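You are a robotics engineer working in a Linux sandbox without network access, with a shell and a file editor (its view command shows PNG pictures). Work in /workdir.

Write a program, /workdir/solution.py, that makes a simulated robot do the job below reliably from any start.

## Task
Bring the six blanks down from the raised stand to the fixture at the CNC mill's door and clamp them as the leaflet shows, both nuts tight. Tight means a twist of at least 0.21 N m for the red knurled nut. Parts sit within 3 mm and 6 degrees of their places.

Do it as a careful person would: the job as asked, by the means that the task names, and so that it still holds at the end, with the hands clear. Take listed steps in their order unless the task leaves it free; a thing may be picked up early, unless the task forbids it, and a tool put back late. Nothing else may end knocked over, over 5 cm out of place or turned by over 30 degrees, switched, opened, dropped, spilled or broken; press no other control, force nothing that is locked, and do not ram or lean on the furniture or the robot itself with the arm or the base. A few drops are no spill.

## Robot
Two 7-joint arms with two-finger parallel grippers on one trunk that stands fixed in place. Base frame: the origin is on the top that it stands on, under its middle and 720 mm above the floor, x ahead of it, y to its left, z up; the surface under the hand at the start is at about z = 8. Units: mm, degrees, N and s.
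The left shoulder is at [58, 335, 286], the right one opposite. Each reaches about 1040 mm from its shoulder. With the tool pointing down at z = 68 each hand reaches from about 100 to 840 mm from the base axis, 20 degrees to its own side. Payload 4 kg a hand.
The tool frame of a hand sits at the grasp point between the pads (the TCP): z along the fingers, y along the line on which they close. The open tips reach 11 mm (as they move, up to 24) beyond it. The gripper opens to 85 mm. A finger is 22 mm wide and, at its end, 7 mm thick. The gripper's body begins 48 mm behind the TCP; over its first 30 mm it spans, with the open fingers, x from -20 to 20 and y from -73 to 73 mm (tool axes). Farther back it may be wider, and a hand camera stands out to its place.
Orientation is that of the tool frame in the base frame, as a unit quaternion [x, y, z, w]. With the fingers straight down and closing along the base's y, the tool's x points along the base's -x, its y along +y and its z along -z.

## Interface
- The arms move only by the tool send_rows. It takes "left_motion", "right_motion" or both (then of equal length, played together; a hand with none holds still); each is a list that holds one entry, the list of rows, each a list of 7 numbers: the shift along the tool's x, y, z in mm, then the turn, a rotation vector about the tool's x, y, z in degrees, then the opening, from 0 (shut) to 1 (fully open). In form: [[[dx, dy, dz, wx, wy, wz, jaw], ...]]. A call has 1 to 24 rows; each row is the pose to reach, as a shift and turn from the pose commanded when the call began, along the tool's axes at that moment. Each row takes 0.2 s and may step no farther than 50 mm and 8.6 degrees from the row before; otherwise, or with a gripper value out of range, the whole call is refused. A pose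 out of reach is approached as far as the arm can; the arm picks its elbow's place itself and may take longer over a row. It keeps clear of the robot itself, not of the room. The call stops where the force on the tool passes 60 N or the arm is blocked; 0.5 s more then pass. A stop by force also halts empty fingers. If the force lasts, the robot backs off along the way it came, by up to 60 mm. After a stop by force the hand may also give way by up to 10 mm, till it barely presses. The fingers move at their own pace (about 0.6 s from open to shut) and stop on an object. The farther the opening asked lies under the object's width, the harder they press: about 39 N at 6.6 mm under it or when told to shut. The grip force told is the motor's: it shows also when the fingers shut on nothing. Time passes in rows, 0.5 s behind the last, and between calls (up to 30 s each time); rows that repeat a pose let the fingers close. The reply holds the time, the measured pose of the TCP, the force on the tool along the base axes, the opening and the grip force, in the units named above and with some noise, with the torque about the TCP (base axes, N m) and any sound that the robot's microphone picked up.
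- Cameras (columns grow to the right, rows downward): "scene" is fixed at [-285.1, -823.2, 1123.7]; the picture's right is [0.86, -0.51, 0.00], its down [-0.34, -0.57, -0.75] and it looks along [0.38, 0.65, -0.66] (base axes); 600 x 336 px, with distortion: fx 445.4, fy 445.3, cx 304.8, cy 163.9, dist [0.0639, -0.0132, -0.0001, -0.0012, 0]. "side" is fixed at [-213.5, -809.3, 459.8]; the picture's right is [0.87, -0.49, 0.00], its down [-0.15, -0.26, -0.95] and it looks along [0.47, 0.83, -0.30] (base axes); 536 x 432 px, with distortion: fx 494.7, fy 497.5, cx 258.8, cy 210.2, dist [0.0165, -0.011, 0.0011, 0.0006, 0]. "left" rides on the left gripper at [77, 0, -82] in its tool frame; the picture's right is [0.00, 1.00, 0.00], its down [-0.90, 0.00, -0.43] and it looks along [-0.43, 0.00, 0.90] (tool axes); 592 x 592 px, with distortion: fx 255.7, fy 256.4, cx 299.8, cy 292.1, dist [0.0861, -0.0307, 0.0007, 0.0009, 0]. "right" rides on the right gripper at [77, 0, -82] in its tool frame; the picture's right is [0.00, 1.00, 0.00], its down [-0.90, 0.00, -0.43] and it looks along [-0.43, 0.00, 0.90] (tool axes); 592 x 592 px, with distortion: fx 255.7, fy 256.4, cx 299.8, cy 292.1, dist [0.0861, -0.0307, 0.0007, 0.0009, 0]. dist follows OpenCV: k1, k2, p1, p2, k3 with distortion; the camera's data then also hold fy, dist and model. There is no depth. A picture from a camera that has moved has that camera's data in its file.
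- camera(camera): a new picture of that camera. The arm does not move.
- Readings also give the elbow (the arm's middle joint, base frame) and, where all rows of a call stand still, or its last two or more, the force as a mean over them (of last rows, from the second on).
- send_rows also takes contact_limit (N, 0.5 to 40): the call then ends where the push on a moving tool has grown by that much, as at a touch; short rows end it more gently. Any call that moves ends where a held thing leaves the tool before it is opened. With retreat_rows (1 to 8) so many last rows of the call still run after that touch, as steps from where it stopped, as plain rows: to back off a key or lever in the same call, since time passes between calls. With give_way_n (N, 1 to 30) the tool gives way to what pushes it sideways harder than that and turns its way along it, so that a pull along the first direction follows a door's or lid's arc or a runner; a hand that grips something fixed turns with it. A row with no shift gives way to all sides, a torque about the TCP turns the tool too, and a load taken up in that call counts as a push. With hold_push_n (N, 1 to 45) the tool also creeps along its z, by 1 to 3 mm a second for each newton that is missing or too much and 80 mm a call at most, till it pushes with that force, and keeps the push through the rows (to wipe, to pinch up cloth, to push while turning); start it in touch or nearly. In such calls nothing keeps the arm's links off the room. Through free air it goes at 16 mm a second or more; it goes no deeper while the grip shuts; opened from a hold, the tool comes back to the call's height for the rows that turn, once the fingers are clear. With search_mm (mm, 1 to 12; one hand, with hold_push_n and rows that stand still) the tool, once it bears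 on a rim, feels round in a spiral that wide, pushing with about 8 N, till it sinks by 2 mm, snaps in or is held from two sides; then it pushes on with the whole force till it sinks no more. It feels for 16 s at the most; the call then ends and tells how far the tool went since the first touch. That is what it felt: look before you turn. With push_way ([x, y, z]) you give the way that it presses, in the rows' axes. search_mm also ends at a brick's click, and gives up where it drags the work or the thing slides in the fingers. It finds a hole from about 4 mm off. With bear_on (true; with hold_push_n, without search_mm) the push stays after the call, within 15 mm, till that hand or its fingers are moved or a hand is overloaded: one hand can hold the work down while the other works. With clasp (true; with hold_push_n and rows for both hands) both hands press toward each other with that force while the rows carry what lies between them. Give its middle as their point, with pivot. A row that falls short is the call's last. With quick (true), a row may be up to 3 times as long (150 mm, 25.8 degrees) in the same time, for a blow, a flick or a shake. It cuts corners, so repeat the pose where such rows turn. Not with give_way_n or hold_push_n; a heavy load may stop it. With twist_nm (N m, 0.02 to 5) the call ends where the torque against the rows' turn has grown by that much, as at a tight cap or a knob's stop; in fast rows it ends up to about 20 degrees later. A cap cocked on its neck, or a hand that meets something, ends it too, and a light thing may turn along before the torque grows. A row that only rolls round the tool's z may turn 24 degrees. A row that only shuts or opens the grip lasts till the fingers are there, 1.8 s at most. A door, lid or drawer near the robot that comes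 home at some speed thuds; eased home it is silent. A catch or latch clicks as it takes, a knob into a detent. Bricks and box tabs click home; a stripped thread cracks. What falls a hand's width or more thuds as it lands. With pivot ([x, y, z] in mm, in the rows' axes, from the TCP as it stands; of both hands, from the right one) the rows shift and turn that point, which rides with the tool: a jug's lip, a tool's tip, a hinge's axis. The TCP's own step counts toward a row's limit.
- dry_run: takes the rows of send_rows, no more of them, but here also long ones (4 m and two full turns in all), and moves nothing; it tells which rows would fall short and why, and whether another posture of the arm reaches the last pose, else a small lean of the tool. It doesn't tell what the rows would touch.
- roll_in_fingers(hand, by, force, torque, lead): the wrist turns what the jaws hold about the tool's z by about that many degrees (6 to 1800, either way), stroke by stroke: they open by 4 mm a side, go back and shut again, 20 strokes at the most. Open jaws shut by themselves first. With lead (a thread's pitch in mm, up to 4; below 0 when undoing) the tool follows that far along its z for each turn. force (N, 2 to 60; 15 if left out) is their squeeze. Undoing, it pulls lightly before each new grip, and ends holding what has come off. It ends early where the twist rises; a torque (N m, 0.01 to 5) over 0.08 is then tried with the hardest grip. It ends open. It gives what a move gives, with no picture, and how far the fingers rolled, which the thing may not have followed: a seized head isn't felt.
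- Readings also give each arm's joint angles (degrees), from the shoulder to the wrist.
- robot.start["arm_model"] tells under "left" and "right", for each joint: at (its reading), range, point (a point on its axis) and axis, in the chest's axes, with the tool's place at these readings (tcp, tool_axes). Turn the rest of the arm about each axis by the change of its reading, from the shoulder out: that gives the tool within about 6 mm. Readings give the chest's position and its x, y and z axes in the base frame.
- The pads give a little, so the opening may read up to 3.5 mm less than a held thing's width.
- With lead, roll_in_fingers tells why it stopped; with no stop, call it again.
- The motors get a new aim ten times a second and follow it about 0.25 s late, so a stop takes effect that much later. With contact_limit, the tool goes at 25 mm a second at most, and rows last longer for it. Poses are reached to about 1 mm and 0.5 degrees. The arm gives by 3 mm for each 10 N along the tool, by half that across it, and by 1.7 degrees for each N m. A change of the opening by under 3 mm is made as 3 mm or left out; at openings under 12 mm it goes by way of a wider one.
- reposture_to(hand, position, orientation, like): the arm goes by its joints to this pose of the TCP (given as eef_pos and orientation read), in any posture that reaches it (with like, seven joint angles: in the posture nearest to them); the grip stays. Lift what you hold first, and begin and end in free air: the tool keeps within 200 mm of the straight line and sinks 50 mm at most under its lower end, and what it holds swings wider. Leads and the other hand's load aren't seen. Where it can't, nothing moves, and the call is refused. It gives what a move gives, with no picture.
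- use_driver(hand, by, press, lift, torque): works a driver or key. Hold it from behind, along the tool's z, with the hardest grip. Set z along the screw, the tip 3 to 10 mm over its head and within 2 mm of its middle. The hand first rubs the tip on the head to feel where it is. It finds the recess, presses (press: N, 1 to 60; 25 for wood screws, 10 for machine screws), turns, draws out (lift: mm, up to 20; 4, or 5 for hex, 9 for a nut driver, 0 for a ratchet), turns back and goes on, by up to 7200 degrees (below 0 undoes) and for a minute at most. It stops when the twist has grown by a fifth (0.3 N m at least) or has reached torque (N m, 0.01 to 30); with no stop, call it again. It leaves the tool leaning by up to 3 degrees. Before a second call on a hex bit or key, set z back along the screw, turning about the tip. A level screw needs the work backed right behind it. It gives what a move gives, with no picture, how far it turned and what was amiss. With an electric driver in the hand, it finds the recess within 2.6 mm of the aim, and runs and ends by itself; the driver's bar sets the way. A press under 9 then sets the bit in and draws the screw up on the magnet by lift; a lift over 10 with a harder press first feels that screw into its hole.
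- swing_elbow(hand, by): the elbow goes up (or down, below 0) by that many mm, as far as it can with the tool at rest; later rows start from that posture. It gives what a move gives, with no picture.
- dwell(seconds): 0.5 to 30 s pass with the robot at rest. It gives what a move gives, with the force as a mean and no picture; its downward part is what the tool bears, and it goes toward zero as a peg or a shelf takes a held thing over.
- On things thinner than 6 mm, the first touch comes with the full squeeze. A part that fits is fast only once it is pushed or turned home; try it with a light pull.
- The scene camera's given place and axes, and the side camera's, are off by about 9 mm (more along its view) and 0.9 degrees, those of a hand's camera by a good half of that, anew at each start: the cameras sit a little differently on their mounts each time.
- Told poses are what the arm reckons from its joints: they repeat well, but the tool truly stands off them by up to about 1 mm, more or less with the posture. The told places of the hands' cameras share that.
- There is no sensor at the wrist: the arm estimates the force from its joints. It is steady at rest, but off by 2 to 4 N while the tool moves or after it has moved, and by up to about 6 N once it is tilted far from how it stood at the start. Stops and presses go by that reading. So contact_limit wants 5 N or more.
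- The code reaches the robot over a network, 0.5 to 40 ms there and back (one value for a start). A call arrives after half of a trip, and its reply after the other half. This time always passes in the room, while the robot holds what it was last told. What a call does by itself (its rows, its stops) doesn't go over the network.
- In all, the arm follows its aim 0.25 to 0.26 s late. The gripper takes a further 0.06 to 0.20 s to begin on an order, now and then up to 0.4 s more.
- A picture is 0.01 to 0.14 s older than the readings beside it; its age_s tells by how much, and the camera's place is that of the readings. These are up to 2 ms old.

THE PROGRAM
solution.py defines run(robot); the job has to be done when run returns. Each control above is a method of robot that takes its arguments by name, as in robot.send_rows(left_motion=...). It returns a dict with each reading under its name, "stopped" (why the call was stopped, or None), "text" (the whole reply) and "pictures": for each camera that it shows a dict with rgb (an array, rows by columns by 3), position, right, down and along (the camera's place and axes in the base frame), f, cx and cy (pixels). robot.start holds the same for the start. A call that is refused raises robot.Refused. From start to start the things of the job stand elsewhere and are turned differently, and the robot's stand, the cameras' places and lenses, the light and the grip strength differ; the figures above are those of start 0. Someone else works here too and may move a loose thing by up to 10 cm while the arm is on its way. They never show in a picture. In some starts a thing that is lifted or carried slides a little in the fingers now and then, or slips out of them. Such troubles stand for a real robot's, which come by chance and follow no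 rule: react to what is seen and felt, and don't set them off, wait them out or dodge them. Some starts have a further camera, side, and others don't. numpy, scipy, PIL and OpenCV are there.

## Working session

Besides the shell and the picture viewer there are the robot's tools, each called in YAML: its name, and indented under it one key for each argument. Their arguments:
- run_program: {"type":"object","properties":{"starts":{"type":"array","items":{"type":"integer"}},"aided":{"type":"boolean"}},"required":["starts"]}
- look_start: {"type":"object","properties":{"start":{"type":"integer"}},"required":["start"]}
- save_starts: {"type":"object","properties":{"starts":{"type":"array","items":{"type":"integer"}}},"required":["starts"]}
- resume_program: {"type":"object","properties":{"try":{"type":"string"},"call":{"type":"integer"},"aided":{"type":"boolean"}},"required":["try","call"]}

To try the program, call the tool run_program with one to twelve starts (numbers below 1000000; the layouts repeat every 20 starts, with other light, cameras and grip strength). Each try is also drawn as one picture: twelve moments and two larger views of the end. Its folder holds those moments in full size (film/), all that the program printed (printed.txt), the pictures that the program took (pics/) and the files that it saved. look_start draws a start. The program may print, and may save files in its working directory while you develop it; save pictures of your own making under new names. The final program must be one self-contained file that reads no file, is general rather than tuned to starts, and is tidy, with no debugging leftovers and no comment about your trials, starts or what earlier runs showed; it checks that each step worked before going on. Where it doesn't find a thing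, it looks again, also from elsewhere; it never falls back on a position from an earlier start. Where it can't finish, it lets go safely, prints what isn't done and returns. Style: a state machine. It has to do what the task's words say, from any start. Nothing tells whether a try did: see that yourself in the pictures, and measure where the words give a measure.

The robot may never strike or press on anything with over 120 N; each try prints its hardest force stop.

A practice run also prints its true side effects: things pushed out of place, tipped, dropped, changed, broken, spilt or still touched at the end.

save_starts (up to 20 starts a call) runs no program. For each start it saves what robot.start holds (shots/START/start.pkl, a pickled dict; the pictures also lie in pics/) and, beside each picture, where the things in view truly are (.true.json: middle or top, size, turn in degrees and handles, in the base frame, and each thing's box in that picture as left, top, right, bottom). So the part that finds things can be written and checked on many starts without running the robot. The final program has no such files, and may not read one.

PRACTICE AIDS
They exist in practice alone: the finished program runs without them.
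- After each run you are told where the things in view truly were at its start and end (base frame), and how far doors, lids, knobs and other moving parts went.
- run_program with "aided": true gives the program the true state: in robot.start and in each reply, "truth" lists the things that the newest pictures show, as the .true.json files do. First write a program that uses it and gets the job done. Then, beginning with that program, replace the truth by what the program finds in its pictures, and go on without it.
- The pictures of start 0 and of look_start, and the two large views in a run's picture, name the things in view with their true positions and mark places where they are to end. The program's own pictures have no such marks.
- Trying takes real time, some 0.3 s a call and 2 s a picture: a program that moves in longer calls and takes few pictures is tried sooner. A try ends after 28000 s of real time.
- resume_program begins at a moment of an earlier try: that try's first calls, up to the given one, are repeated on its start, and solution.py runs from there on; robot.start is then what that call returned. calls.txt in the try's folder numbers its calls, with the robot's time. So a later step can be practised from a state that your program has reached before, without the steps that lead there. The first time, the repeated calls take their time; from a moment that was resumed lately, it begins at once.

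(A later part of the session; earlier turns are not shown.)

```bash
cd /workdir && wc -l src/* && cat src/d_arm.py
```

```text
  190 src/a_head.py
  467 src/b_vision.py
  261 src/c_space.py
  122 src/d_arm.py
  642 src/e_job.py
 1682 total


# ---------------------------------------------------------------------------------------------
# An arm
# ---------------------------------------------------------------------------------------------

HOP = np.array([45, 30, 35, 45, 35, 130])    # the most that each joint turns in one call


class Arm:
    """Moves one arm and keeps its last readings. A move that goes wrong raises a Setback."""

    def __init__(self, robot, side):
        self.robot, self.side = robot, side
        chest = Frame(np.array(robot.start["chest position"]), np.array(robot.start["chest axes"]).T)
        model = robot.start["arm_model"][side]
        self.shoulder = chest.out([*model["point"][0][:2], model["point"][1][2]])
        sense = np.sign(model["axis"][0][2])    # the two arms are mirror images
        self.senses = np.array([sense, 1, 1, -sense, 1, -sense])
        self.mount = np.zeros(6)
        self.fixture = None    # as this arm's own camera and joints place it
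        self.load = None       # the part in the fingers, in the tool frame
        self.camera = None     # in the tool frame
        self.read(robot.start)
        self.opening = min(self.width, FULL_OPENING)

    def read(self, reply):
        position, orientation, self.width, self.torque = (
            reply[f"{self.side}_{name}"] for name in ("eef_pos", "orientation", "width", "wrist_torque"))
        self.tool = Frame(np.array(position, float), Rotation.from_quat(orientation).as_matrix())

    @property
    def pose(self):
        yaw = heading_of(self.tool.axes[:, 1]) - 90
        return unwound(self.shoulder, [*self.tool.out(PINCH * UP), yaw, slope(-self.tool.axes[:, 2], yaw)])

    def grips(self, kind):
        return -4.5 < self.width - kind.width < 3

    def look(self):
        picture = self.robot.camera(camera=self.side)["pictures"][self.side]
        view = View(picture, self.tool, self.width, self.mount)
        self.camera = Frame(self.tool.into(view.eye.origin), self.tool.axes.T @ view.eye.axes)
        return view

    def check_move(self, reply, aim, may_stop=False):
        self.read(reply)
        if self.load and not self.grips(self.load.kind):
            raise Setback(f"the {self.load.kind.name} slipped")
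        marks = 50 * np.eye(3)
        miss = np.linalg.norm(aim.out(marks) - self.tool.out(marks), axis=1).max()
        if not may_stop and (reply["stopped"] or miss > 8):
            raise Setback(f"the {self.side} hand did not get to its aim")

    def take_posture(self, joints):
        _, wrist, axes = skeleton(self.shoulder, joints)
        aim = Frame(wrist + HAND * axes[:, 2], axes)
        reply = self.robot.reposture_to(hand=self.side, position=aim.origin.tolist(),
                                        orientation=Rotation.from_matrix(axes).as_quat().tolist(),
                                        like=np.insert(joints * self.senses, 2, 0).tolist())
        self.check_move(reply, aim)

    def follow(self, route):
        """Long ways are gone by the joints, because on straight ones the elbow strays."""
        for here, there in itertools.pairwise(route):
            for joints in np.linspace(here, there, int(np.abs((there - here) / HOP).max()) + 2)[1:]:
                self.take_posture(joints)

    def level(self):
        """Brings the line of the fingers level again after a route was broken off."""
        if abs(self.tool.axes[2, 1]) > 0.07:
            self.take_posture(joints_for(self.shoulder, self.pose).clip(*JOINT_RANGES.T))

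    def send(self, rows, **limits):
        return self.robot.send_rows(**{f"{self.side}_motion": [rows]}, **limits)

    def play(self, poses, opening=None, **limits):
        """Runs the poses as rows and returns why they were stopped, if they were."""
        openings = np.broadcast_to(self.opening if opening is None else opening, len(poses))
        for batch in np.array_split(np.arange(len(poses)), -(-len(poses) // 24)):
            axes = attitude(poses[batch, 3], poses[batch, 4])
            shifts = self.tool.into(poses[batch, :3] - PINCH * axes[..., 2])
            turns = Rotation.from_matrix(self.tool.axes.T @ axes).as_rotvec(degrees=True)
            rows = np.column_stack([shifts, turns, openings[batch] / FULL_OPENING])
            reply = self.send(rows.tolist(), **limits)
            self.opening = openings[batch[-1]]
            self.check_move(reply, Frame.of_tool(poses[batch[-1]]), may_stop=bool(limits))
            if reply["stopped"]:
                break
        return reply["stopped"]

    def move(self, pose, shift=15, turn=7, **limits):
        steps = in_steps(self.pose, pose, shift, turn)
        return self.play(np.concatenate([steps, steps[-1:]]), **limits)

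    def creep(self, pose, shift=4):
        """Goes slowly toward a pose till the hand meets something; returns the way left."""
        self.move(pose, shift, contact_limit=12)
        return np.linalg.norm(self.pose[:3] - pose[:3])

    def set_opening(self, opening):
        if abs(opening - self.opening) > 1:
            self.play(np.array([self.pose] * 2), opening)

    def shut_at(self, pose):
        """Goes to a pose and shuts on a fixed thing. That may pull the hand a little aside, but
        the next rows still count from the pose that was asked."""
        poses = np.concatenate([in_steps(self.pose, pose, 10, 8), [pose] * 3])
        self.play(poses, [self.opening] * (len(poses) - 1) + [0])
        self.tool = Frame.of_tool(pose)

    def ease_off(self, opening):
        """Opens the fingers and returns the clockwise twist that they held. The arm stays at rest,
        because only then is its torque estimate steady."""
        held = self.torque[2]
        self.read(self.send([[0, 0, 0, 0, 0, 0, opening / FULL_OPENING]] * 2))
        self.opening = opening
        return held - self.torque[2]

    def feel_for_hole(self):
        down = -UP @ self.tool.axes
        self.play(np.array([self.pose] * 2), hold_push_n=10, search_mm=5, push_way=down.tolist())
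```

```bash
cd /workdir && cat src/e_job.py | head -420
```

```text
# ---------------------------------------------------------------------------------------------
# The job
# ---------------------------------------------------------------------------------------------

PARKING = {"left": (-240, 800, 290), "right": (280, -240, 300)}
# Hand poses to look from, in the fixture's frame.
CALIBRATION_VIEWS = {
    "left": [(27, 250, 300, 0, 0), (7, 230, 250, -90, -15), (27, 180, 230, -170, 0),
             (7, 130, 200, 110, 20), (15, 30, 190, 65, 25)],
    "right": [(20, -200, 280, 0, 0), (25, -130, 200, -50, 10), (5, -60, 190, -95, 25),
              (10, -150, 220, -165, 5)]}
SEARCH_VIEWS = {
    "left": [(20, 260, 250, 110, 20), (30, 30, 240, 80, 20), (-110, 200, 250, 170, 0),
             (60, 150, 240, 160, 10), (0, 430, 250, 130, 15), (0, 300, 250, -60, 0)],
    "right": [(0, -270, 230, -90, 20), (20, -90, 230, -90, 20), (-90, -200, 230, -50, 10),
              (20, -460, 250, -30, 0), (70, -220, 230, -160, 10), (-30, -380, 250, -170, 0)]}

LEANS = np.arange(-45.0, 66.0, 5.0)
BEST_GRIP_ANGLE = 24      # between hand and part: the camera then sees the held part well
HOVER = 60.0
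LONGEST_STROKE = 150.0
FULL_RUN = 1.05 * 360 * THREAD_LENGTH / PITCH    # the hand's turn that brings a nut down to its seat
TIGHT = 0.21
SNUG = 0.3                # the arm's torque estimate seldom wanders this far while a nut runs free
MOST_TWIST = 0.75
KNURL = 36.0              # how well the fingers hold a nut varies over this angle
PATIENCE = 14             # setbacks at one seat before the job is given up


@dataclass(eq=False)
class Place:
    """Where a part is to be put, in the fixture's frame."""
    name: str
    kind: Kind
    centre: np.ndarray
    entry: float = 0.0     # the part meets its pocket or stud this far above
    hover: float = HOVER
    tilt: float = 0.0
    to_turn: float = FULL_RUN
    filled: bool = False
    done: bool = False     # filled, checked and, for a nut, tight

    @property
    def home(self):
        """Where the part is in the end: a nut is run down from where it is put."""
        return self.centre - THREAD_LENGTH * UP * (self.kind is NUT)


def leaflet_order():
    """The seats in the fixture, in the order in which they are filled."""
    in_pocket = PLATE_TOP - SPIGOT - STEEL.foot
    blanks = [Place(f"{kind.name} {number}", kind, np.array([*stud + offset, in_pocket]), SPIGOT, 92)
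              for kind, stud in STUDS.items() for number, offset in enumerate(AROUND_STUD, 1)]
    return blanks + [Place(f"{kind.name} over the {metal.name}s", kind, np.array([*stud, height]),
                           STUD_TOP - kind.foot - height, STUD_TOP + 24 - kind.foot - height)
                     for kind, height in ((CLAMP, 108.0), (NUT, 128.0 + THREAD_LENGTH))
                     for metal, stud in STUDS.items()]


def spare_places(kind, tilt):
    """Places on the bench, between the arms, where a part can be put down for a new grip."""
    spots = sorted(itertools.product((-60, 0, 60), (-400, -330, -260, -200)),
                   key=lambda spot: np.hypot(spot[0], spot[1] + 270))
    height = kind.rest_height(tilt)
    return [Place("the bench", kind, np.array([*spot, height]), tilt=tilt) for spot in spots]


@dataclass
class Plan:
    cost: float
    arm: Arm
    part: Part
    picks: np.ndarray      # hand poses, the best first
    place: Place


@dataclass
class Stroke:
    merit: float
    arm: Arm
    start: np.ndarray
    angle: float


class State(Enum):
    LOCATE = auto()        # find the fixture roughly
    CALIBRATE = auto()     # calibrate both hand cameras on it, and take stock
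    CHOOSE = auto()        # the leaflet's next seat, and a part and an arm for it
    SEARCH = auto()        # look for a missing part from one more viewpoint
    INSPECT = auto()       # look from three sides at a part that may have tipped over
    APPROACH = auto()      # hover over the part and see that it is still there
    GRIP = auto()          # take it and lift it
    CARRY = auto()         # bring it over its place
    LOWER = auto()         # see how it sits in the fingers, and feel it home
    START_THREAD = auto()  # turn a nut on, and try it with a light pull
    RUN_DOWN = auto()      # turn the nut stroke by stroke till it resists
    TIGHTEN = auto()       # twist it home and measure what it bears
    RELEASE = auto()       # let go and lift the hand clear
    CHECK = auto()         # see from two sides that the part is in its seat
    RECOVER = auto()       # after a setback: get clear and see what is left in the hand
    FINISH = auto()        # put down what is held, park the arms and report
    END = auto()


class Job:
    """The state machine. Each state is the method of the same name and returns the next state."""

    def __init__(self, robot):
        self.troubles = (Setback, robot.Refused)
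        self.arms = [Arm(robot, "left"), Arm(robot, "right")]
        self.cell = None
        self.seats = leaflet_order()
        self.loose = []            # parts seen outside their seats, the surest first
        self.dropped = False       # whether a part for the next seat may lie on its side
        self.viewpoints = None     # those left in the running search
        self.suspects = []         # points where that search has seen what may be the dropped part
        self.inspected = 0         # how many of these have had a closer look
        self.dice = np.random.default_rng(0)
        self.plan = None
        self.stroke = None
        self.pick = None           # the hand pose of the next grip
        self.tried = []            # hand poses set out for since the last seat was done
        self.setbacks = 0          # since the last seat was done

    def run(self):
        state = State.LOCATE
        while state is not State.END:
            try:
                state = getattr(self, state.name.lower())()
            except self.troubles as setback:
                print(f"{state.name}: {setback}")
                self.setbacks += 1
                state = State.RECOVER if self.setbacks < PATIENCE + 4 else State.FINISH

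    # What is known -----------------------------------------------------------------------------

    @property
    def seat(self):
        return next((seat for seat in self.seats if not seat.done), None)

    @property
    def can_search(self):
        return self.viewpoints != [] or self.inspected < len(self.suspects)

    def wanted(self, kind):
        return sum(seat.kind is kind and not seat.filled for seat in self.seats)

    def at_hand(self, kind):
        return [part for part in self.loose if part.kind is kind][:self.wanted(kind)]

    def seated(self, seat):
        return Part(seat.kind, self.arm.fixture.out(seat.home), UP)

    def all_seated(self):
        return [self.seated(seat) for seat in self.seats if seat.filled]

    def known_parts(self):
        return self.loose + self.all_seated()

    def remember(self, parts):
        known = sorted(self.loose + parts, key=lambda part: -part.match)
        self.loose = [part for rank, part in enumerate(known)
                      if all(map(part.is_apart, known[:rank] + self.all_seated()))]
        self.loose = [part for part in self.loose if part.match > 0.7 or part in self.at_hand(part.kind)]

    def notice(self, view, middle, reach):
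        """Takes note of the parts that a picture shows near a point, and returns them."""
        seats = np.array([self.arm.fixture.out(seat.centre + seat.kind.foot * UP) for seat in self.seats])
        dropped = self.seat.kind if self.dropped else None
        found = find_parts(view, self.cell.spots(view.eye.origin, middle, reach), seats, dropped)
        self.remember([part for part in found if part.kind is not dropped and part.is_upright])
        for part in found:
            known = [other.middle for other in self.known_parts()] + self.suspects
            is_new = all(np.linalg.norm(part.middle - point) > 22 for point in known)
            if part.kind is dropped and is_new and part.match > 0.6 - 0.1 * self.setbacks / PATIENCE:
                self.suspects.append(part.middle)
        return found

    def lose(self, *suspects):
        """The part may now be anywhere and lie any way, so the next search starts afresh."""
        self.dropped, self.viewpoints, self.suspects, self.inspected = True, None, list(suspects), 0

    # Getting about -----------------------------------------------------------------------------

    def partner(self, arm):
        return self.arms[arm is self.arms[0]]

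    def reach(self, arm, opening, without=None):
        """For work close to the parts, with the other arm parked."""
        other = self.partner(arm)
        parts = [part for part in self.known_parts() if part is not without]
        rods = arm_rods(other.shoulder, np.array([*PARKING[other.side], 0.0, 0.0]))
        return Reach(arm.shoulder, self.cell.solids(parts, rods), opening)

    def detour(self, arm, poses):
        """A cost for poses that take a long turn to get to, or that are like one already tried."""
        costs = np.abs(poses[:, 3] - arm.pose[3]) / 180
        for pose in self.tried:
            costs += 1.5 * np.exp(-np.linalg.norm((poses - pose) * POSE_SCALE, axis=1) / 150)
        return costs

    def travel(self, goals, above=0.0, opening=None):
        """Takes the hand above the first of the poses that it can get to, and returns that pose."""
        arm, other = self.arm, self.partner(self.arm)
        solids = self.cell.solids(self.known_parts(), arm_rods(other.shoulder, other.pose), TALLEST_PART)
        reach = Reach(arm.shoulder, solids, min(arm.width, opening or FULL_OPENING), arm.load)
        for goal in unwound(arm.shoulder, goals[:8]).repeat(2, axis=0):
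            route = reach.route(arm.pose, raised(goal, above), self.dice)
            if route is not None:
                arm.set_opening(min(arm.opening, opening or FULL_OPENING))
                arm.follow(route)
                arm.set_opening(opening or arm.opening)
                return goal
        raise Setback(f"no clear way for the {arm.side} hand")

    def park(self, arm):
        if np.linalg.norm(arm.pose[:3] - PARKING[arm.side]) > 10:
            self.arm = arm
            poses = rings(arm.shoulder, PARKING[arm.side], [0])
            costs = self.reach(arm, FULL_OPENING).strain(poses)
            self.travel(ranked(poses, 5 * costs + self.detour(arm, poses)))

    def use(self, arm):
        self.park(self.partner(arm))
        self.arm = arm

    def look_from(self, wish):
        """A picture from about this hand pose."""
        changes = grid((0, -30, 30), (0, -40, 40), (0, 40), (0, -15, 15), (0, -8, 8))
        cost = self.reach(self.arm, FULL_OPENING).strain(wish + changes) + 0.2 * (changes != 0).sum(1)
        self.travel(ranked(wish + changes, cost), opening=FULL_OPENING)
        return self.arm.look()

    def slanted_views(self, arm, point, earlier=()):
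        """Hand poses that see a point from a new side, and their costs. All look aslant, because
        from above glare may hide bright steel."""
        shifts = range(-180, 181, 45)
        poses = grid(shifts, shifts, (100, 140, 180), range(-175, 176, 35), (0, 15, 30))
        poses += (*point, arm.pose[3], 0)
        axes = attitude(poses[:, 3], poses[:, 4])
        sights = unit(point - poses[:, :3] - axes @ (arm.camera.origin - PINCH * UP))
        _, down, along = (np.einsum("ni,nij->nj", sights, axes) @ arm.camera.axes).T
        passing = point - np.multiply.outer((40, 70, 100), sights)
        good = (along > 0.8) & (down < 0.1) & (np.abs(tilt_of(-sights) - 34) < 7)
        good &= (passing[..., 2] > self.cell.ground(passing) + 15).all(0)
        poses, sights = unwound(arm.shoulder, poses[good]), sights[good]
        costs = 2 * self.reach(arm, FULL_OPENING).strain(poses) + (poses[:, 2] - point[2]) / 200
        costs += np.linalg.norm((poses - arm.pose) * POSE_SCALE, axis=1) / 300
        for view in earlier:
            costs += 6 * np.exp(-3 * np.linalg.norm(sights - unit(point - view.eye.origin), axis=1))
        return poses, costs

    def look_aslant(self, point, earlier):
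        self.travel(ranked(*self.slanted_views(self.arm, point, earlier)), opening=FULL_OPENING)
        return self.arm.look()

    def in_base_frame(self, poses):
        """Hand poses that are given in the fixture's frame."""
        poses, fixture = np.array(poses, float), self.cell.fixture
        poses[:, :3] = fixture.out(poses[:, :3])
        poses[:, 3] += heading_of(fixture.axes[:, 0])
        return poses

    # Planning a transfer -----------------------------------------------------------------------

    def pickings(self, arm, part):
        """Hand poses that take hold of a part, the hand's angle to the part in each, and their costs."""
        if part.is_upright:
            heights, yaws = [0], YAWS[::2]
        else:
            heights, yaws = (0, 5, 10), heading_of(part.axis) + np.array([0, 180, -12, 12, 168, 192])
        poses = unwound(arm.shoulder, grid([0], [0], heights, yaws, LEANS) + (*part.centre, 0, 0))
        askew = np.abs(direction(poses[:, 3] + 90, 90.0) @ part.axis)
        costs = self.reach(arm, part.kind.opening).strain(poses, (0, HOVER / 2, HOVER))
        costs += (poses[:, 2] - part.centre[2]) / 4 + 5 * askew
        angles = wrap(poses[:, 4] - slope(part.axis, poses[:, 3]))
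        able = np.isfinite(costs)
        return poses[able], angles[able], costs[able]

    def placings(self, arm, place, leans, part=None):
        """Hand poses that put a part in a place, and their costs."""
        poses = rings(arm.shoulder, arm.fixture.out(place.centre), leans)
        costs = self.reach(arm, place.kind.let_go, part).strain(poses, (0, place.hover / 2, place.hover))
        if place.kind is NUT and place in self.seats:
            costs += 4 * np.exp(-turning_room(poses, costs) / 60)
        if place.tilt:
            costs += 8 * np.tile(uniform_filter(self.dead_ends(place, part), 7, mode="wrap"), len(leans))
        return poses, costs

    def dead_ends(self, place, part):
        """1 at the YAWS that would lay a part down so that no hand leans far enough to stand it up."""
        dead = np.ones(len(YAWS))
        for arm, lean in itertools.product(self.arms, (-45, 60)):
            poses = rings(arm.shoulder, arm.fixture.out(place.centre + 5 * UP), [lean])
            poses = turned(poses, 180 * (lean * place.tilt < 0))
            dead *= np.isinf(self.reach(arm, place.kind.opening, part).strain(poses, (0, HOVER)))
        return dead

    def plan_transfer(self, parts, places):
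        """The easiest way to bring one of the parts to the first of the places that allows one."""
        options = [(arm, part, *self.pickings(arm, part)) for arm in self.arms for part in parts]
        for place in places:
            plans = []
            for arm, part, picks, angles, pick_costs in options:
                leans = 5 * np.round(wrap(angles + place.tilt) / 5)
                if not np.isin(leans, LEANS).any():
                    continue
                puts, put_costs = self.placings(arm, place, np.intersect1d(leans, LEANS), part)
                onward = put_costs + np.abs(picks[:, 3, None] - puts[:, 3]) / 150
                costs = pick_costs + np.where(leans[:, None] == puts[:, 4], onward, np.inf).min(1)
                costs += np.abs(angles - BEST_GRIP_ANGLE) / 12 + self.detour(arm, picks)
                costs += 0.5 * (arm is not self.arm)
                plans.append(Plan(costs.min(), arm, part, ranked(picks, costs), place))
            plans = [plan for plan in plans if np.isfinite(plan.cost)]
            if plans:
                return min(plans, key=lambda plan: plan.cost)
        return None

    def plan_for_seat(self, parts):
        """Parts that have gone astray come first. One that can't go straight to the next seat goes
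        by way of the bench."""
        astray = [part for part in parts
                  if not part.is_upright or self.cell.ground(part.middle) == PLATE_TOP]
        orderly = [part for part in parts if part not in astray]
        for group in [[part] for part in astray] + [parts] + [[part] for part in orderly]:
            places = [self.seat]
            if len(group) == 1:
                part, = group
                if part.kind is NUT and not part.is_upright:
                    places = []    # a hand that leans so far has no room to start the thread
                places += self.free_places(part.kind, not part.is_upright, part)
            plan = self.plan_transfer(group, places)
            if plan:
                return plan
        return None

    def free_places(self, kind, may_lie, part=None):
        places = []
        for tilt in (0, kind.lying_tilt, -kind.lying_tilt) if may_lie else (0,):
            places += [place for place in spare_places(kind, tilt)
                       if all(other.distance(self.cell.fixture.out(place.centre)) > 75
                              for other in self.loose if other is not part)][:3]
        return places

    def load_placings(self, place):
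        """The hand poses that put the held part in a place, the best first."""
        poses, costs = self.placings(self.arm, place, [wrap(self.arm.load.grip_angle + place.tilt)])
        return ranked(poses, costs + self.detour(self.arm, poses))

    # Turning a nut -----------------------------------------------------------------------------

    def best_stroke(self, arm):
        """A long, easy clockwise stroke round the seat's stud, with the hand as upright as may be."""
        poses = rings(arm.shoulder, arm.fixture.out(self.seat.home), np.arange(0, 31, 5))
        costs = self.reach(arm, NUT.opening).strain(poses)
        room = turning_room(poses, np.where(costs < costs.min() + 0.5, costs, np.inf))
        merits = (np.minimum(room, LONGEST_STROKE) + room / 100) * (1 - poses[:, 4] / 50)
        merits += 5 * (arm is self.arm)
        best = merits.argmax()
        angle = min(room[best], LONGEST_STROKE)
        return Stroke(merits[best], arm, turned(poses[best], (room[best] - angle) / 2), angle)

    def twist(self, start, angle, torque, pace):
        """One stroke at the nut: open, go back, grip, turn. True if it ended at that torque."""
        arm = self.arm
        arm.set_opening(NUT.let_go + 3)
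        arm.shut_at(start)
        if not arm.grips(NUT):
            self.seat.filled = False
            self.lose()
            raise Setback("the nut is not on its stud")
        return "torque" in (arm.move(turned(start, angle), turn=pace, twist_nm=torque) or "")

    # The states --------------------------------------------------------------------------------

    def locate(self):
        for attempt, arm in itertools.product(range(3), self.arms):
            if attempt:
                arm.move(arm.pose + (min(200 - arm.pose[0], 0), 0, 0, 0, 0))
                arm.move(turned(arm.pose, 70))
            rough = spot_fixture(arm.look())
            if rough is not None:
                x, y, _, yaw = rough
                self.cell = Cell(Frame.level(x, y, 0, yaw), [each.shoulder for each in self.arms])
                return State.CALIBRATE
        print("The fixture is not in sight.")
        return State.FINISH

    def calibrate(self):
        views = []
        for arm in self.arms:
            self.use(arm)
            wishes = raised(self.in_base_frame(CALIBRATION_VIEWS[arm.side]), 15.0 * (self.setbacks % 4))
            own = [self.look_from(wish) for wish in wishes]
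            arm.mount, arm.fixture = calibrate_camera(own)
            views += own
        self.cell = Cell(self.arms[0].fixture, [arm.shoulder for arm in self.arms])
        self.cell.surfaces.append(spot_stand(views, self.cell.fixture))
        for view in sorted(views, key=lambda view: -view.eye.origin[2]):
            self.notice(view, view.eye.origin, 0.7 * view.eye.origin[2])
        self.use(self.arms[0])
        return State.CHOOSE

    def choose(self):
        seat = self.seat
        if seat is None or self.setbacks >= PATIENCE:
            return State.FINISH
        parts = self.at_hand(seat.kind)
        for part in parts:
            if part.kind is NUT and part.is_upright and not part.is_apart(self.seated(seat)):
                self.loose.remove(part)
                seat.filled = True
        if seat.filled:
            return State.RUN_DOWN if seat.kind is NUT else State.CHECK
        if len(parts) < self.wanted(seat.kind) and self.can_search:
            return State.SEARCH
        self.plan = self.plan_for_seat(parts)
```

```bash
cd /workdir && sed -n 420,645p src/e_job.py
```

```text
        self.plan = self.plan_for_seat(parts)
        if self.plan:
            return State.APPROACH
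        self.loose = [part for part in self.loose if part not in parts]
        if self.can_search:
            return State.SEARCH
        self.lose()
        self.setbacks += 4
        raise Setback(f"no {seat.kind.name} is in sight and in reach")

    def search(self):
        if self.inspected < len(self.suspects):
            return State.INSPECT
        if self.viewpoints is None:
            self.viewpoints = sorted(
                ((arm, wish) for arm in self.arms for wish in self.in_base_frame(SEARCH_VIEWS[arm.side])),
                key=lambda view: (view[0] is not self.arm, np.linalg.norm((view[1] - self.arm.pose)[:3])))
        arm, wish = self.viewpoints.pop(0)
        self.use(arm)
        view = self.look_from(wish + self.dice.normal(0, self.setbacks, 5) * (2, 3, 0, 1, 0))
        self.notice(view, view.eye.origin, 330)
        return State.CHOOSE

    def inspect(self):
        point, views = self.suspects[self.inspected], []
        self.inspected += 1
        self.use(max(self.arms, key=lambda arm: np.isfinite(self.slanted_views(arm, point)[1]).sum()
                     * (3 if arm is self.arm else 1)))
        for _ in range(3):
            views.append(self.look_aslant(point, views))
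        part = find_pose(views, self.seat.kind, point, self.known_parts())
        if part:
            self.remember([part])
        elif self.inspected == 1:
            for view in views:
                self.notice(view, point, 130)
        return State.CHOOSE

    def approach(self):
        plan, kind = self.plan, self.plan.part.kind
        self.tried.append(plan.picks[0])
        self.use(plan.arm)
        pick = self.travel(plan.picks, HOVER, kind.opening)
        view = self.arm.look()
        self.loose.remove(plan.part)
        if self.dropped or not plan.part.is_upright:
            seen = [fit([view], plan.part, SIDEWAYS)]
            self.suspects.append(plan.part.middle)    # to be looked at again if the grip fails
        else:
            seen = self.notice(view, pick, 130)
        for part in seen:
            shift = part.centre - plan.part.centre
            if part.kind is kind and part.match > 0.4 and np.linalg.norm(shift) < 15:
                plan.part, self.pick = part, pick + (*shift, 0, 0)
                if np.isfinite(self.reach(self.arm, kind.opening).strain(self.pick[None], (0, 20))[0]):
                    return State.GRIP
        raise Setback(f"the {kind.name} is not as it was last seen")

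    def grip(self):
        arm, part = self.arm, self.plan.part
        self.loose = [other for other in self.loose if other.is_apart(part)]
        arm.move(raised(self.pick, 45))
        if arm.creep(self.pick, shift=5) > 3:
            raise Setback("the fingers met something")
        arm.set_opening(0)
        if not arm.grips(part.kind):
            raise Setback(f"the fingers did not shut on the {part.kind.name}")
        arm.load = part.seen_from(arm.tool)
        arm.load.centre[1] = 0
        arm.move(raised(self.pick, HOVER))
        return State.CARRY

    def carry(self):
        place = self.plan.place
        self.tried.append(self.travel(self.load_placings(place), place.hover))
        return State.LOWER

    def lower(self):
        arm, place = self.arm, self.plan.place
        arm.load = find_held(arm.look(), arm.load)
        yaw, lean = arm.pose[3], wrap(arm.load.grip_angle + place.tilt)
        if abs(lean - arm.pose[4]) > 6:
            raise Setback(f"the {place.kind.name} has turned in the fingers")
        pinch = arm.fixture.out(place.centre) + attitude(yaw, lean) @ (PINCH * UP - arm.load.centre)
        target = np.array([*pinch, yaw, lean])
        if arm.creep(raised(target, place.entry + 12), shift=5) > 3:
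            raise Setback(f"something lies under the {place.kind.name}")
        arm.move(raised(target, place.entry + 6))
        sag = max(target[2] - place.centre[2], 0)    # one picture tells this poorly, so touch decides
        arm.creep(raised(target, -3 - sag), shift=3 if place.entry > 5 else 1.5)
        slack = np.clip(place.entry / 3, 1.6, 6)
        if place.entry and arm.pose[2] > target[2] + slack:
            arm.feel_for_hole()
            arm.creep(raised(arm.pose, min(target[2] - 3 - arm.pose[2], -0.5)), shift=3)
            if arm.pose[2] > target[2] + 7:
                raise Setback(f"the {place.kind.name} does not go home")
        return State.START_THREAD if place is self.seat and place.kind is NUT else State.RELEASE

    def start_thread(self):
        arm = self.arm
        poses = np.array([turned(arm.pose, angle) for angle in YAWS[::-1]])
        room = turning_room(poses, self.reach(arm, NUT.let_go).strain(poses))[-1]
        angle = np.clip(room - 5, 0, 90)
        arm.move(turned(arm.pose, angle))
        self.seat.to_turn = FULL_RUN - angle
        before = arm.pose[2]
        arm.move(raised(arm.pose, 6.5))
        if arm.pose[2] > before + 2.5:
            raise Setback("the nut has not caught the thread")
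        arm.move(raised(arm.pose, -4))
        arm.load, self.seat.filled = None, True
        arm.set_opening(NUT.let_go + 3)
        arm.move(raised(arm.pose, 25))
        return State.RUN_DOWN

    def run_down(self):
        """The torque estimate can stop a stroke by chance, so the turns are counted as well."""
        seat = self.seat
        self.stroke = stroke = max(map(self.best_stroke, self.arms), key=lambda stroke: stroke.merit)
        if stroke.angle < 25:
            raise Setback("no room to turn the nut")
        self.use(stroke.arm)
        self.travel([stroke.start], 35, NUT.let_go + 3)
        if self.arm.creep(stroke.start, shift=5) > 3:
            raise Setback("the fingers met something")
        stops = 0
        while stops < (6 if seat.to_turn > 0 else 2) and seat.to_turn > -720:
            stops = stops + 1 if self.twist(stroke.start, stroke.angle, SNUG, pace=8) else 0
            seat.to_turn -= stroke.start[3] - self.arm.pose[3]
        return State.TIGHTEN

    def tighten(self):
        """Short strokes, each from a new grip on the knurl, till the nut has twice borne the twist."""
        twists = []
        for first in (0, 3, 1.5, 4.5):
            for angle in np.arange(first, min(KNURL + 1, self.stroke.angle - 5), 6):
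                self.twist(turned(self.stroke.start, angle), 5, MOST_TWIST, pace=3)
                twists.append(self.arm.ease_off(NUT.let_go + 3))
            if np.mean(twists) < TIGHT / 3:
                break
            borne = sorted(twists)[-2]
            if borne >= TIGHT:
                print(f"The {self.seat.name} bears {borne:.2f} N m.")
                self.plan.place = self.seat
                return State.RELEASE
        self.seat.to_turn = max(self.seat.to_turn, 360)
        raise Setback("the nut is not tight yet")

    def release(self):
        arm, place = self.arm, self.plan.place
        if place is not self.seat:
            self.setbacks += 1
            self.lose(arm.tool.out(arm.load.middle))
        arm.load, place.filled = None, True
        arm.set_opening(max(arm.opening, place.kind.let_go))
        arm.move(raised(arm.pose, HOVER))
        arm.set_opening(place.kind.opening)
        return State.CHECK if place is self.seat else State.CHOOSE

    def check(self):
        """Looks at the part just put in and, after the last of its shape, at all of them."""
        arm, seat = self.arm, self.seat
        alike = [other for other in self.seats if other.kind.drums == seat.kind.drums]
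        unseen = alike if all(other.filled for other in alike) else [seat]
        views = [arm.look()]
        for _ in range(4 + len(unseen) // 2):
            middle = np.mean([self.seated(other).middle for other in unseen], 0)
            views.append(self.look_aslant(middle, views))
            unseen = [other for other in unseen if not is_there(views, self.seated(other))]
            if not unseen:
                self.lose()
                seat.done, self.dropped, self.setbacks, self.tried = True, False, 0, []
                return State.CHOOSE
        for other in unseen:
            other.filled = other.done = False
        self.lose(*(self.seated(other).middle for other in unseen))
        raise Setback("not seen in place: " + "; ".join(other.name for other in unseen))

    def recover(self):
        arm = self.arm
        if self.cell is None or self.cell.surfaces == SURFACES:
            return State.CALIBRATE if self.cell else State.LOCATE
        if arm.load and not arm.grips(arm.load.kind):
            self.lose()
            arm.load = None
        self.dropped |= self.setbacks > 2
        arm.level()
        if not arm.load and arm.opening == 0:
            arm.set_opening(min(max(self.seat.kind.let_go, arm.width + 5), FULL_OPENING))
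        lift = (115 if arm.load else 90) - (arm.pose[2] - self.cell.ground(arm.pose[:3]))
        if lift > 5:
            arm.move(raised(arm.pose, lift))
        if not arm.load:
            arm.set_opening(FULL_OPENING)
            self.notice(arm.look(), arm.pose, 150)
            if self.dropped and not self.suspects:
                self.suspects.append(np.append(arm.pose[:2], self.cell.ground(arm.pose[:3]) + 18))
            return State.CHOOSE
        places = self.free_places(arm.load.kind, may_lie=True)
        if self.setbacks % 3 and self.setbacks < PATIENCE:
            places.insert(0, self.plan.place)
        in_reach = (place for place in places if len(self.load_placings(place)))
        self.plan.place = next(in_reach, self.plan.place)
        return State.CARRY

    def finish(self):
        for arm in sorted(self.arms, key=lambda arm: arm is not self.arm) if self.cell else []:
            with suppress(*self.troubles):
                if arm.load:
                    arm.creep(raised(arm.pose, -arm.pose[2]))
            with suppress(*self.troubles):
                arm.load = None
                if arm.opening == 0:
                    arm.set_opening(min(arm.width + 8, FULL_OPENING))
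                    arm.move(raised(arm.pose, HOVER))
                self.park(arm)
        missing = "; ".join(seat.name for seat in self.seats if not seat.done)
        print(f"Not done: {missing}." if missing else "The fixture is loaded and both nuts are tight.")
        return State.END


def run(robot):
    Job(robot).run()
```

```bash
cd /workdir && cat src/a_head.py
```

```text
"""Loads the mill's fixture as its leaflet shows: three steel blanks, three brass blanks, two bell
clamps, two knurled nuts, in that order, and tightens the nuts.

Everything is found with the hand cameras, which are first calibrated on the fixture's pockets.
A hand pose is (x, y, z, yaw, lean): the pinch point between the fingertips, the heading, and how
far the wrist leans toward that heading. The fingers always close along a level line.
Units: mm, degrees, N, N m.
"""
import itertools
from contextlib import suppress
from dataclasses import dataclass
from enum import Enum, auto
from functools import cache, cached_property

import cv2
import numpy as np
from scipy.linalg import block_diag
from scipy.ndimage import gaussian_filter, map_coordinates, maximum_filter, uniform_filter
from scipy.optimize import least_squares
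from scipy.sparse.csgraph import dijkstra
from scipy.spatial.distance import cdist
from scipy.spatial.transform import Rotation

# ---------------------------------------------------------------------------------------------
# Shapes of the parts, the fixture and the robot
# ---------------------------------------------------------------------------------------------


class Setback(Exception):
    """A step did not work out."""


@dataclass(frozen=True)
class Kind:
    """A turned part. Heights run along its axis from its grip station."""
    name: str
    colour: str
    drums: tuple      # (radius, lower height, upper height), from the foot up
    bore: float       # radius of the hole through it
    width: float      # across the grip station
    rests: tuple      # tilts of its axis at which it may lie; flat on its side is the first

    @property
    def lying_tilt(self):
        return self.rests[0]

    @property
    def opening(self):
        return self.width + 18

    @property
    def let_go(self):
        return self.width + 5

    @property
    def foot(self):
        return self.drums[0][1]

    @property
    def head(self):
        return self.drums[-1][2]

    def rest_height(self, tilt):
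        """Height of the grip station over a surface that the part touches at this tilt."""
        sin, cos = np.sin(np.radians(tilt)), np.cos(np.radians(tilt))
        return np.max([r * abs(sin) - h * cos for r, *ends in self.drums for h in ends], axis=0)


SPIGOT = 12.0         # how deep a blank sits in a pocket or in the stand
BLANK_DRUMS = ((12, -34, -22), (20, -22, -16), (13, -16, 12))
STEEL = Kind("steel blank", "metal", BLANK_DRUMS, 0, 26, (104, 90, 53, 125))
BRASS = Kind("brass blank", "metal", BLANK_DRUMS, 0, 26, STEEL.rests)
CLAMP = Kind("bell clamp", "black", ((21.5, -35, -29), (12, -23, 5)), 4.5, 24, (106, 50))
NUT = Kind("knurled nut", "red", ((9.5, -15, -9), (15, -9, 5)), 4.1, 29.5, (90, 47))

# The fixture's frame: origin on the bench under the plate's middle, x toward the mill.
STAND_TOP = 100.0
PLATE_TOP = 67.0
STUD_TOP = 123.0
PITCH = 1.25
THREAD_LENGTH = 7.3   # from the thread's start down to the nut's seat
RIM_RADIUS = 13.3
STUDS = {STEEL: np.array([0.0, 66.0]), BRASS: np.array([0.0, -66.0])}
AROUND_STUD = np.array([[-18.0, -31.2], [36.0, 0.0], [-18.0, 31.2]])
POCKETS = np.array([stud + offset for stud in STUDS.values() for offset in AROUND_STUD])

PINCH = 16.0          # the pinch point lies this far beyond the TCP
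FULL_OPENING = 85.0
UP = np.array([0.0, 0.0, 1.0])


def unit(v):
    return v / np.maximum(np.linalg.norm(v, axis=-1, keepdims=True), 1e-9)


def wrap(angle):
    return (angle + 180.0) % 360.0 - 180.0


def grid(*ranges):
    return np.array(list(itertools.product(*ranges)), float)


def direction(heading, tilt):
    """Unit vectors tilted from straight up toward a heading."""
    heading, tilt = np.broadcast_arrays(np.radians(heading), np.radians(tilt))
    return np.stack([np.sin(tilt) * np.cos(heading), np.sin(tilt) * np.sin(heading), np.cos(tilt)], -1)


def heading_of(v):
    return np.degrees(np.arctan2(v[..., 1], v[..., 0]))


def tilt_of(v):
    return np.degrees(np.arccos(np.clip(v[..., 2], -1, 1)))


def slope(v, yaw):
    """How far a direction tilts from straight up toward a yaw."""
    return np.degrees(np.arctan2(direction(yaw, 90.0) @ v, v[2]))


def attitude(yaw, lean):
    """Tool axes (as columns) for a yaw and a lean. The camera is on the side away from the yaw."""
    yaw, lean = np.broadcast_arrays(yaw, lean)
    y, z = direction(yaw + 90.0, 90.0), -direction(yaw, lean)
    return np.stack([np.cross(y, z), y, z], -1)


@dataclass
class Frame:
    origin: np.ndarray
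    axes: np.ndarray

    @staticmethod
    def level(x, y, z, yaw):
        return Frame(np.array([x, y, z], float), Rotation.from_euler("z", yaw, degrees=True).as_matrix())

    @staticmethod
    def of_tool(pose):
        axes = attitude(*pose[3:])
        return Frame(pose[:3] - PINCH * axes[:, 2], axes)

    def out(self, points):
        return np.asarray(points) @ self.axes.T + self.origin

    def into(self, points):
        return (np.asarray(points) - self.origin) @ self.axes


@dataclass(eq=False)
class Part:
    kind: Kind
    centre: np.ndarray    # its grip station
    axis: np.ndarray
    match: float = 0.0    # the share of its outline along which the pictures show an edge

    def station(self, height):
        return self.centre + np.multiply.outer(height, self.axis)

    @property
    def middle(self):
        return self.station((self.kind.foot + self.kind.head) / 2)

    @property
    def is_upright(self):
        return tilt_of(self.axis) < 7

    @property
    def grip_angle(self):
        """For a part given in the tool frame: the lean of the hand at which it stands upright."""
        return np.degrees(np.arctan2(self.axis[0], -self.axis[2]))

    def distance(self, point):
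        return np.linalg.norm(self.centre - point)

    def is_apart(self, other):
        return np.linalg.norm(self.middle - other.middle) > 22

    def seen_from(self, frame):
        return Part(self.kind, frame.into(self.centre), self.axis @ frame.axes, self.match)


def finger_joints(opening):
    """(y, z) in the tool frame of one finger's tip, its two knuckles and its crank's end."""
    y = opening / 2 + 7.8
    swing = np.arcsin((y - 12.7) / 57.15)
    z = -77 + 57.15 * np.cos(swing)
    crank = (30.6 + 31.8 * np.sin(swing + 0.97), -83.4 + 31.8 * np.cos(swing + 0.97))
    return np.array([(opening / 2, z + 45), (y, z), (y + 17.9, z - 6.5), crank])
```

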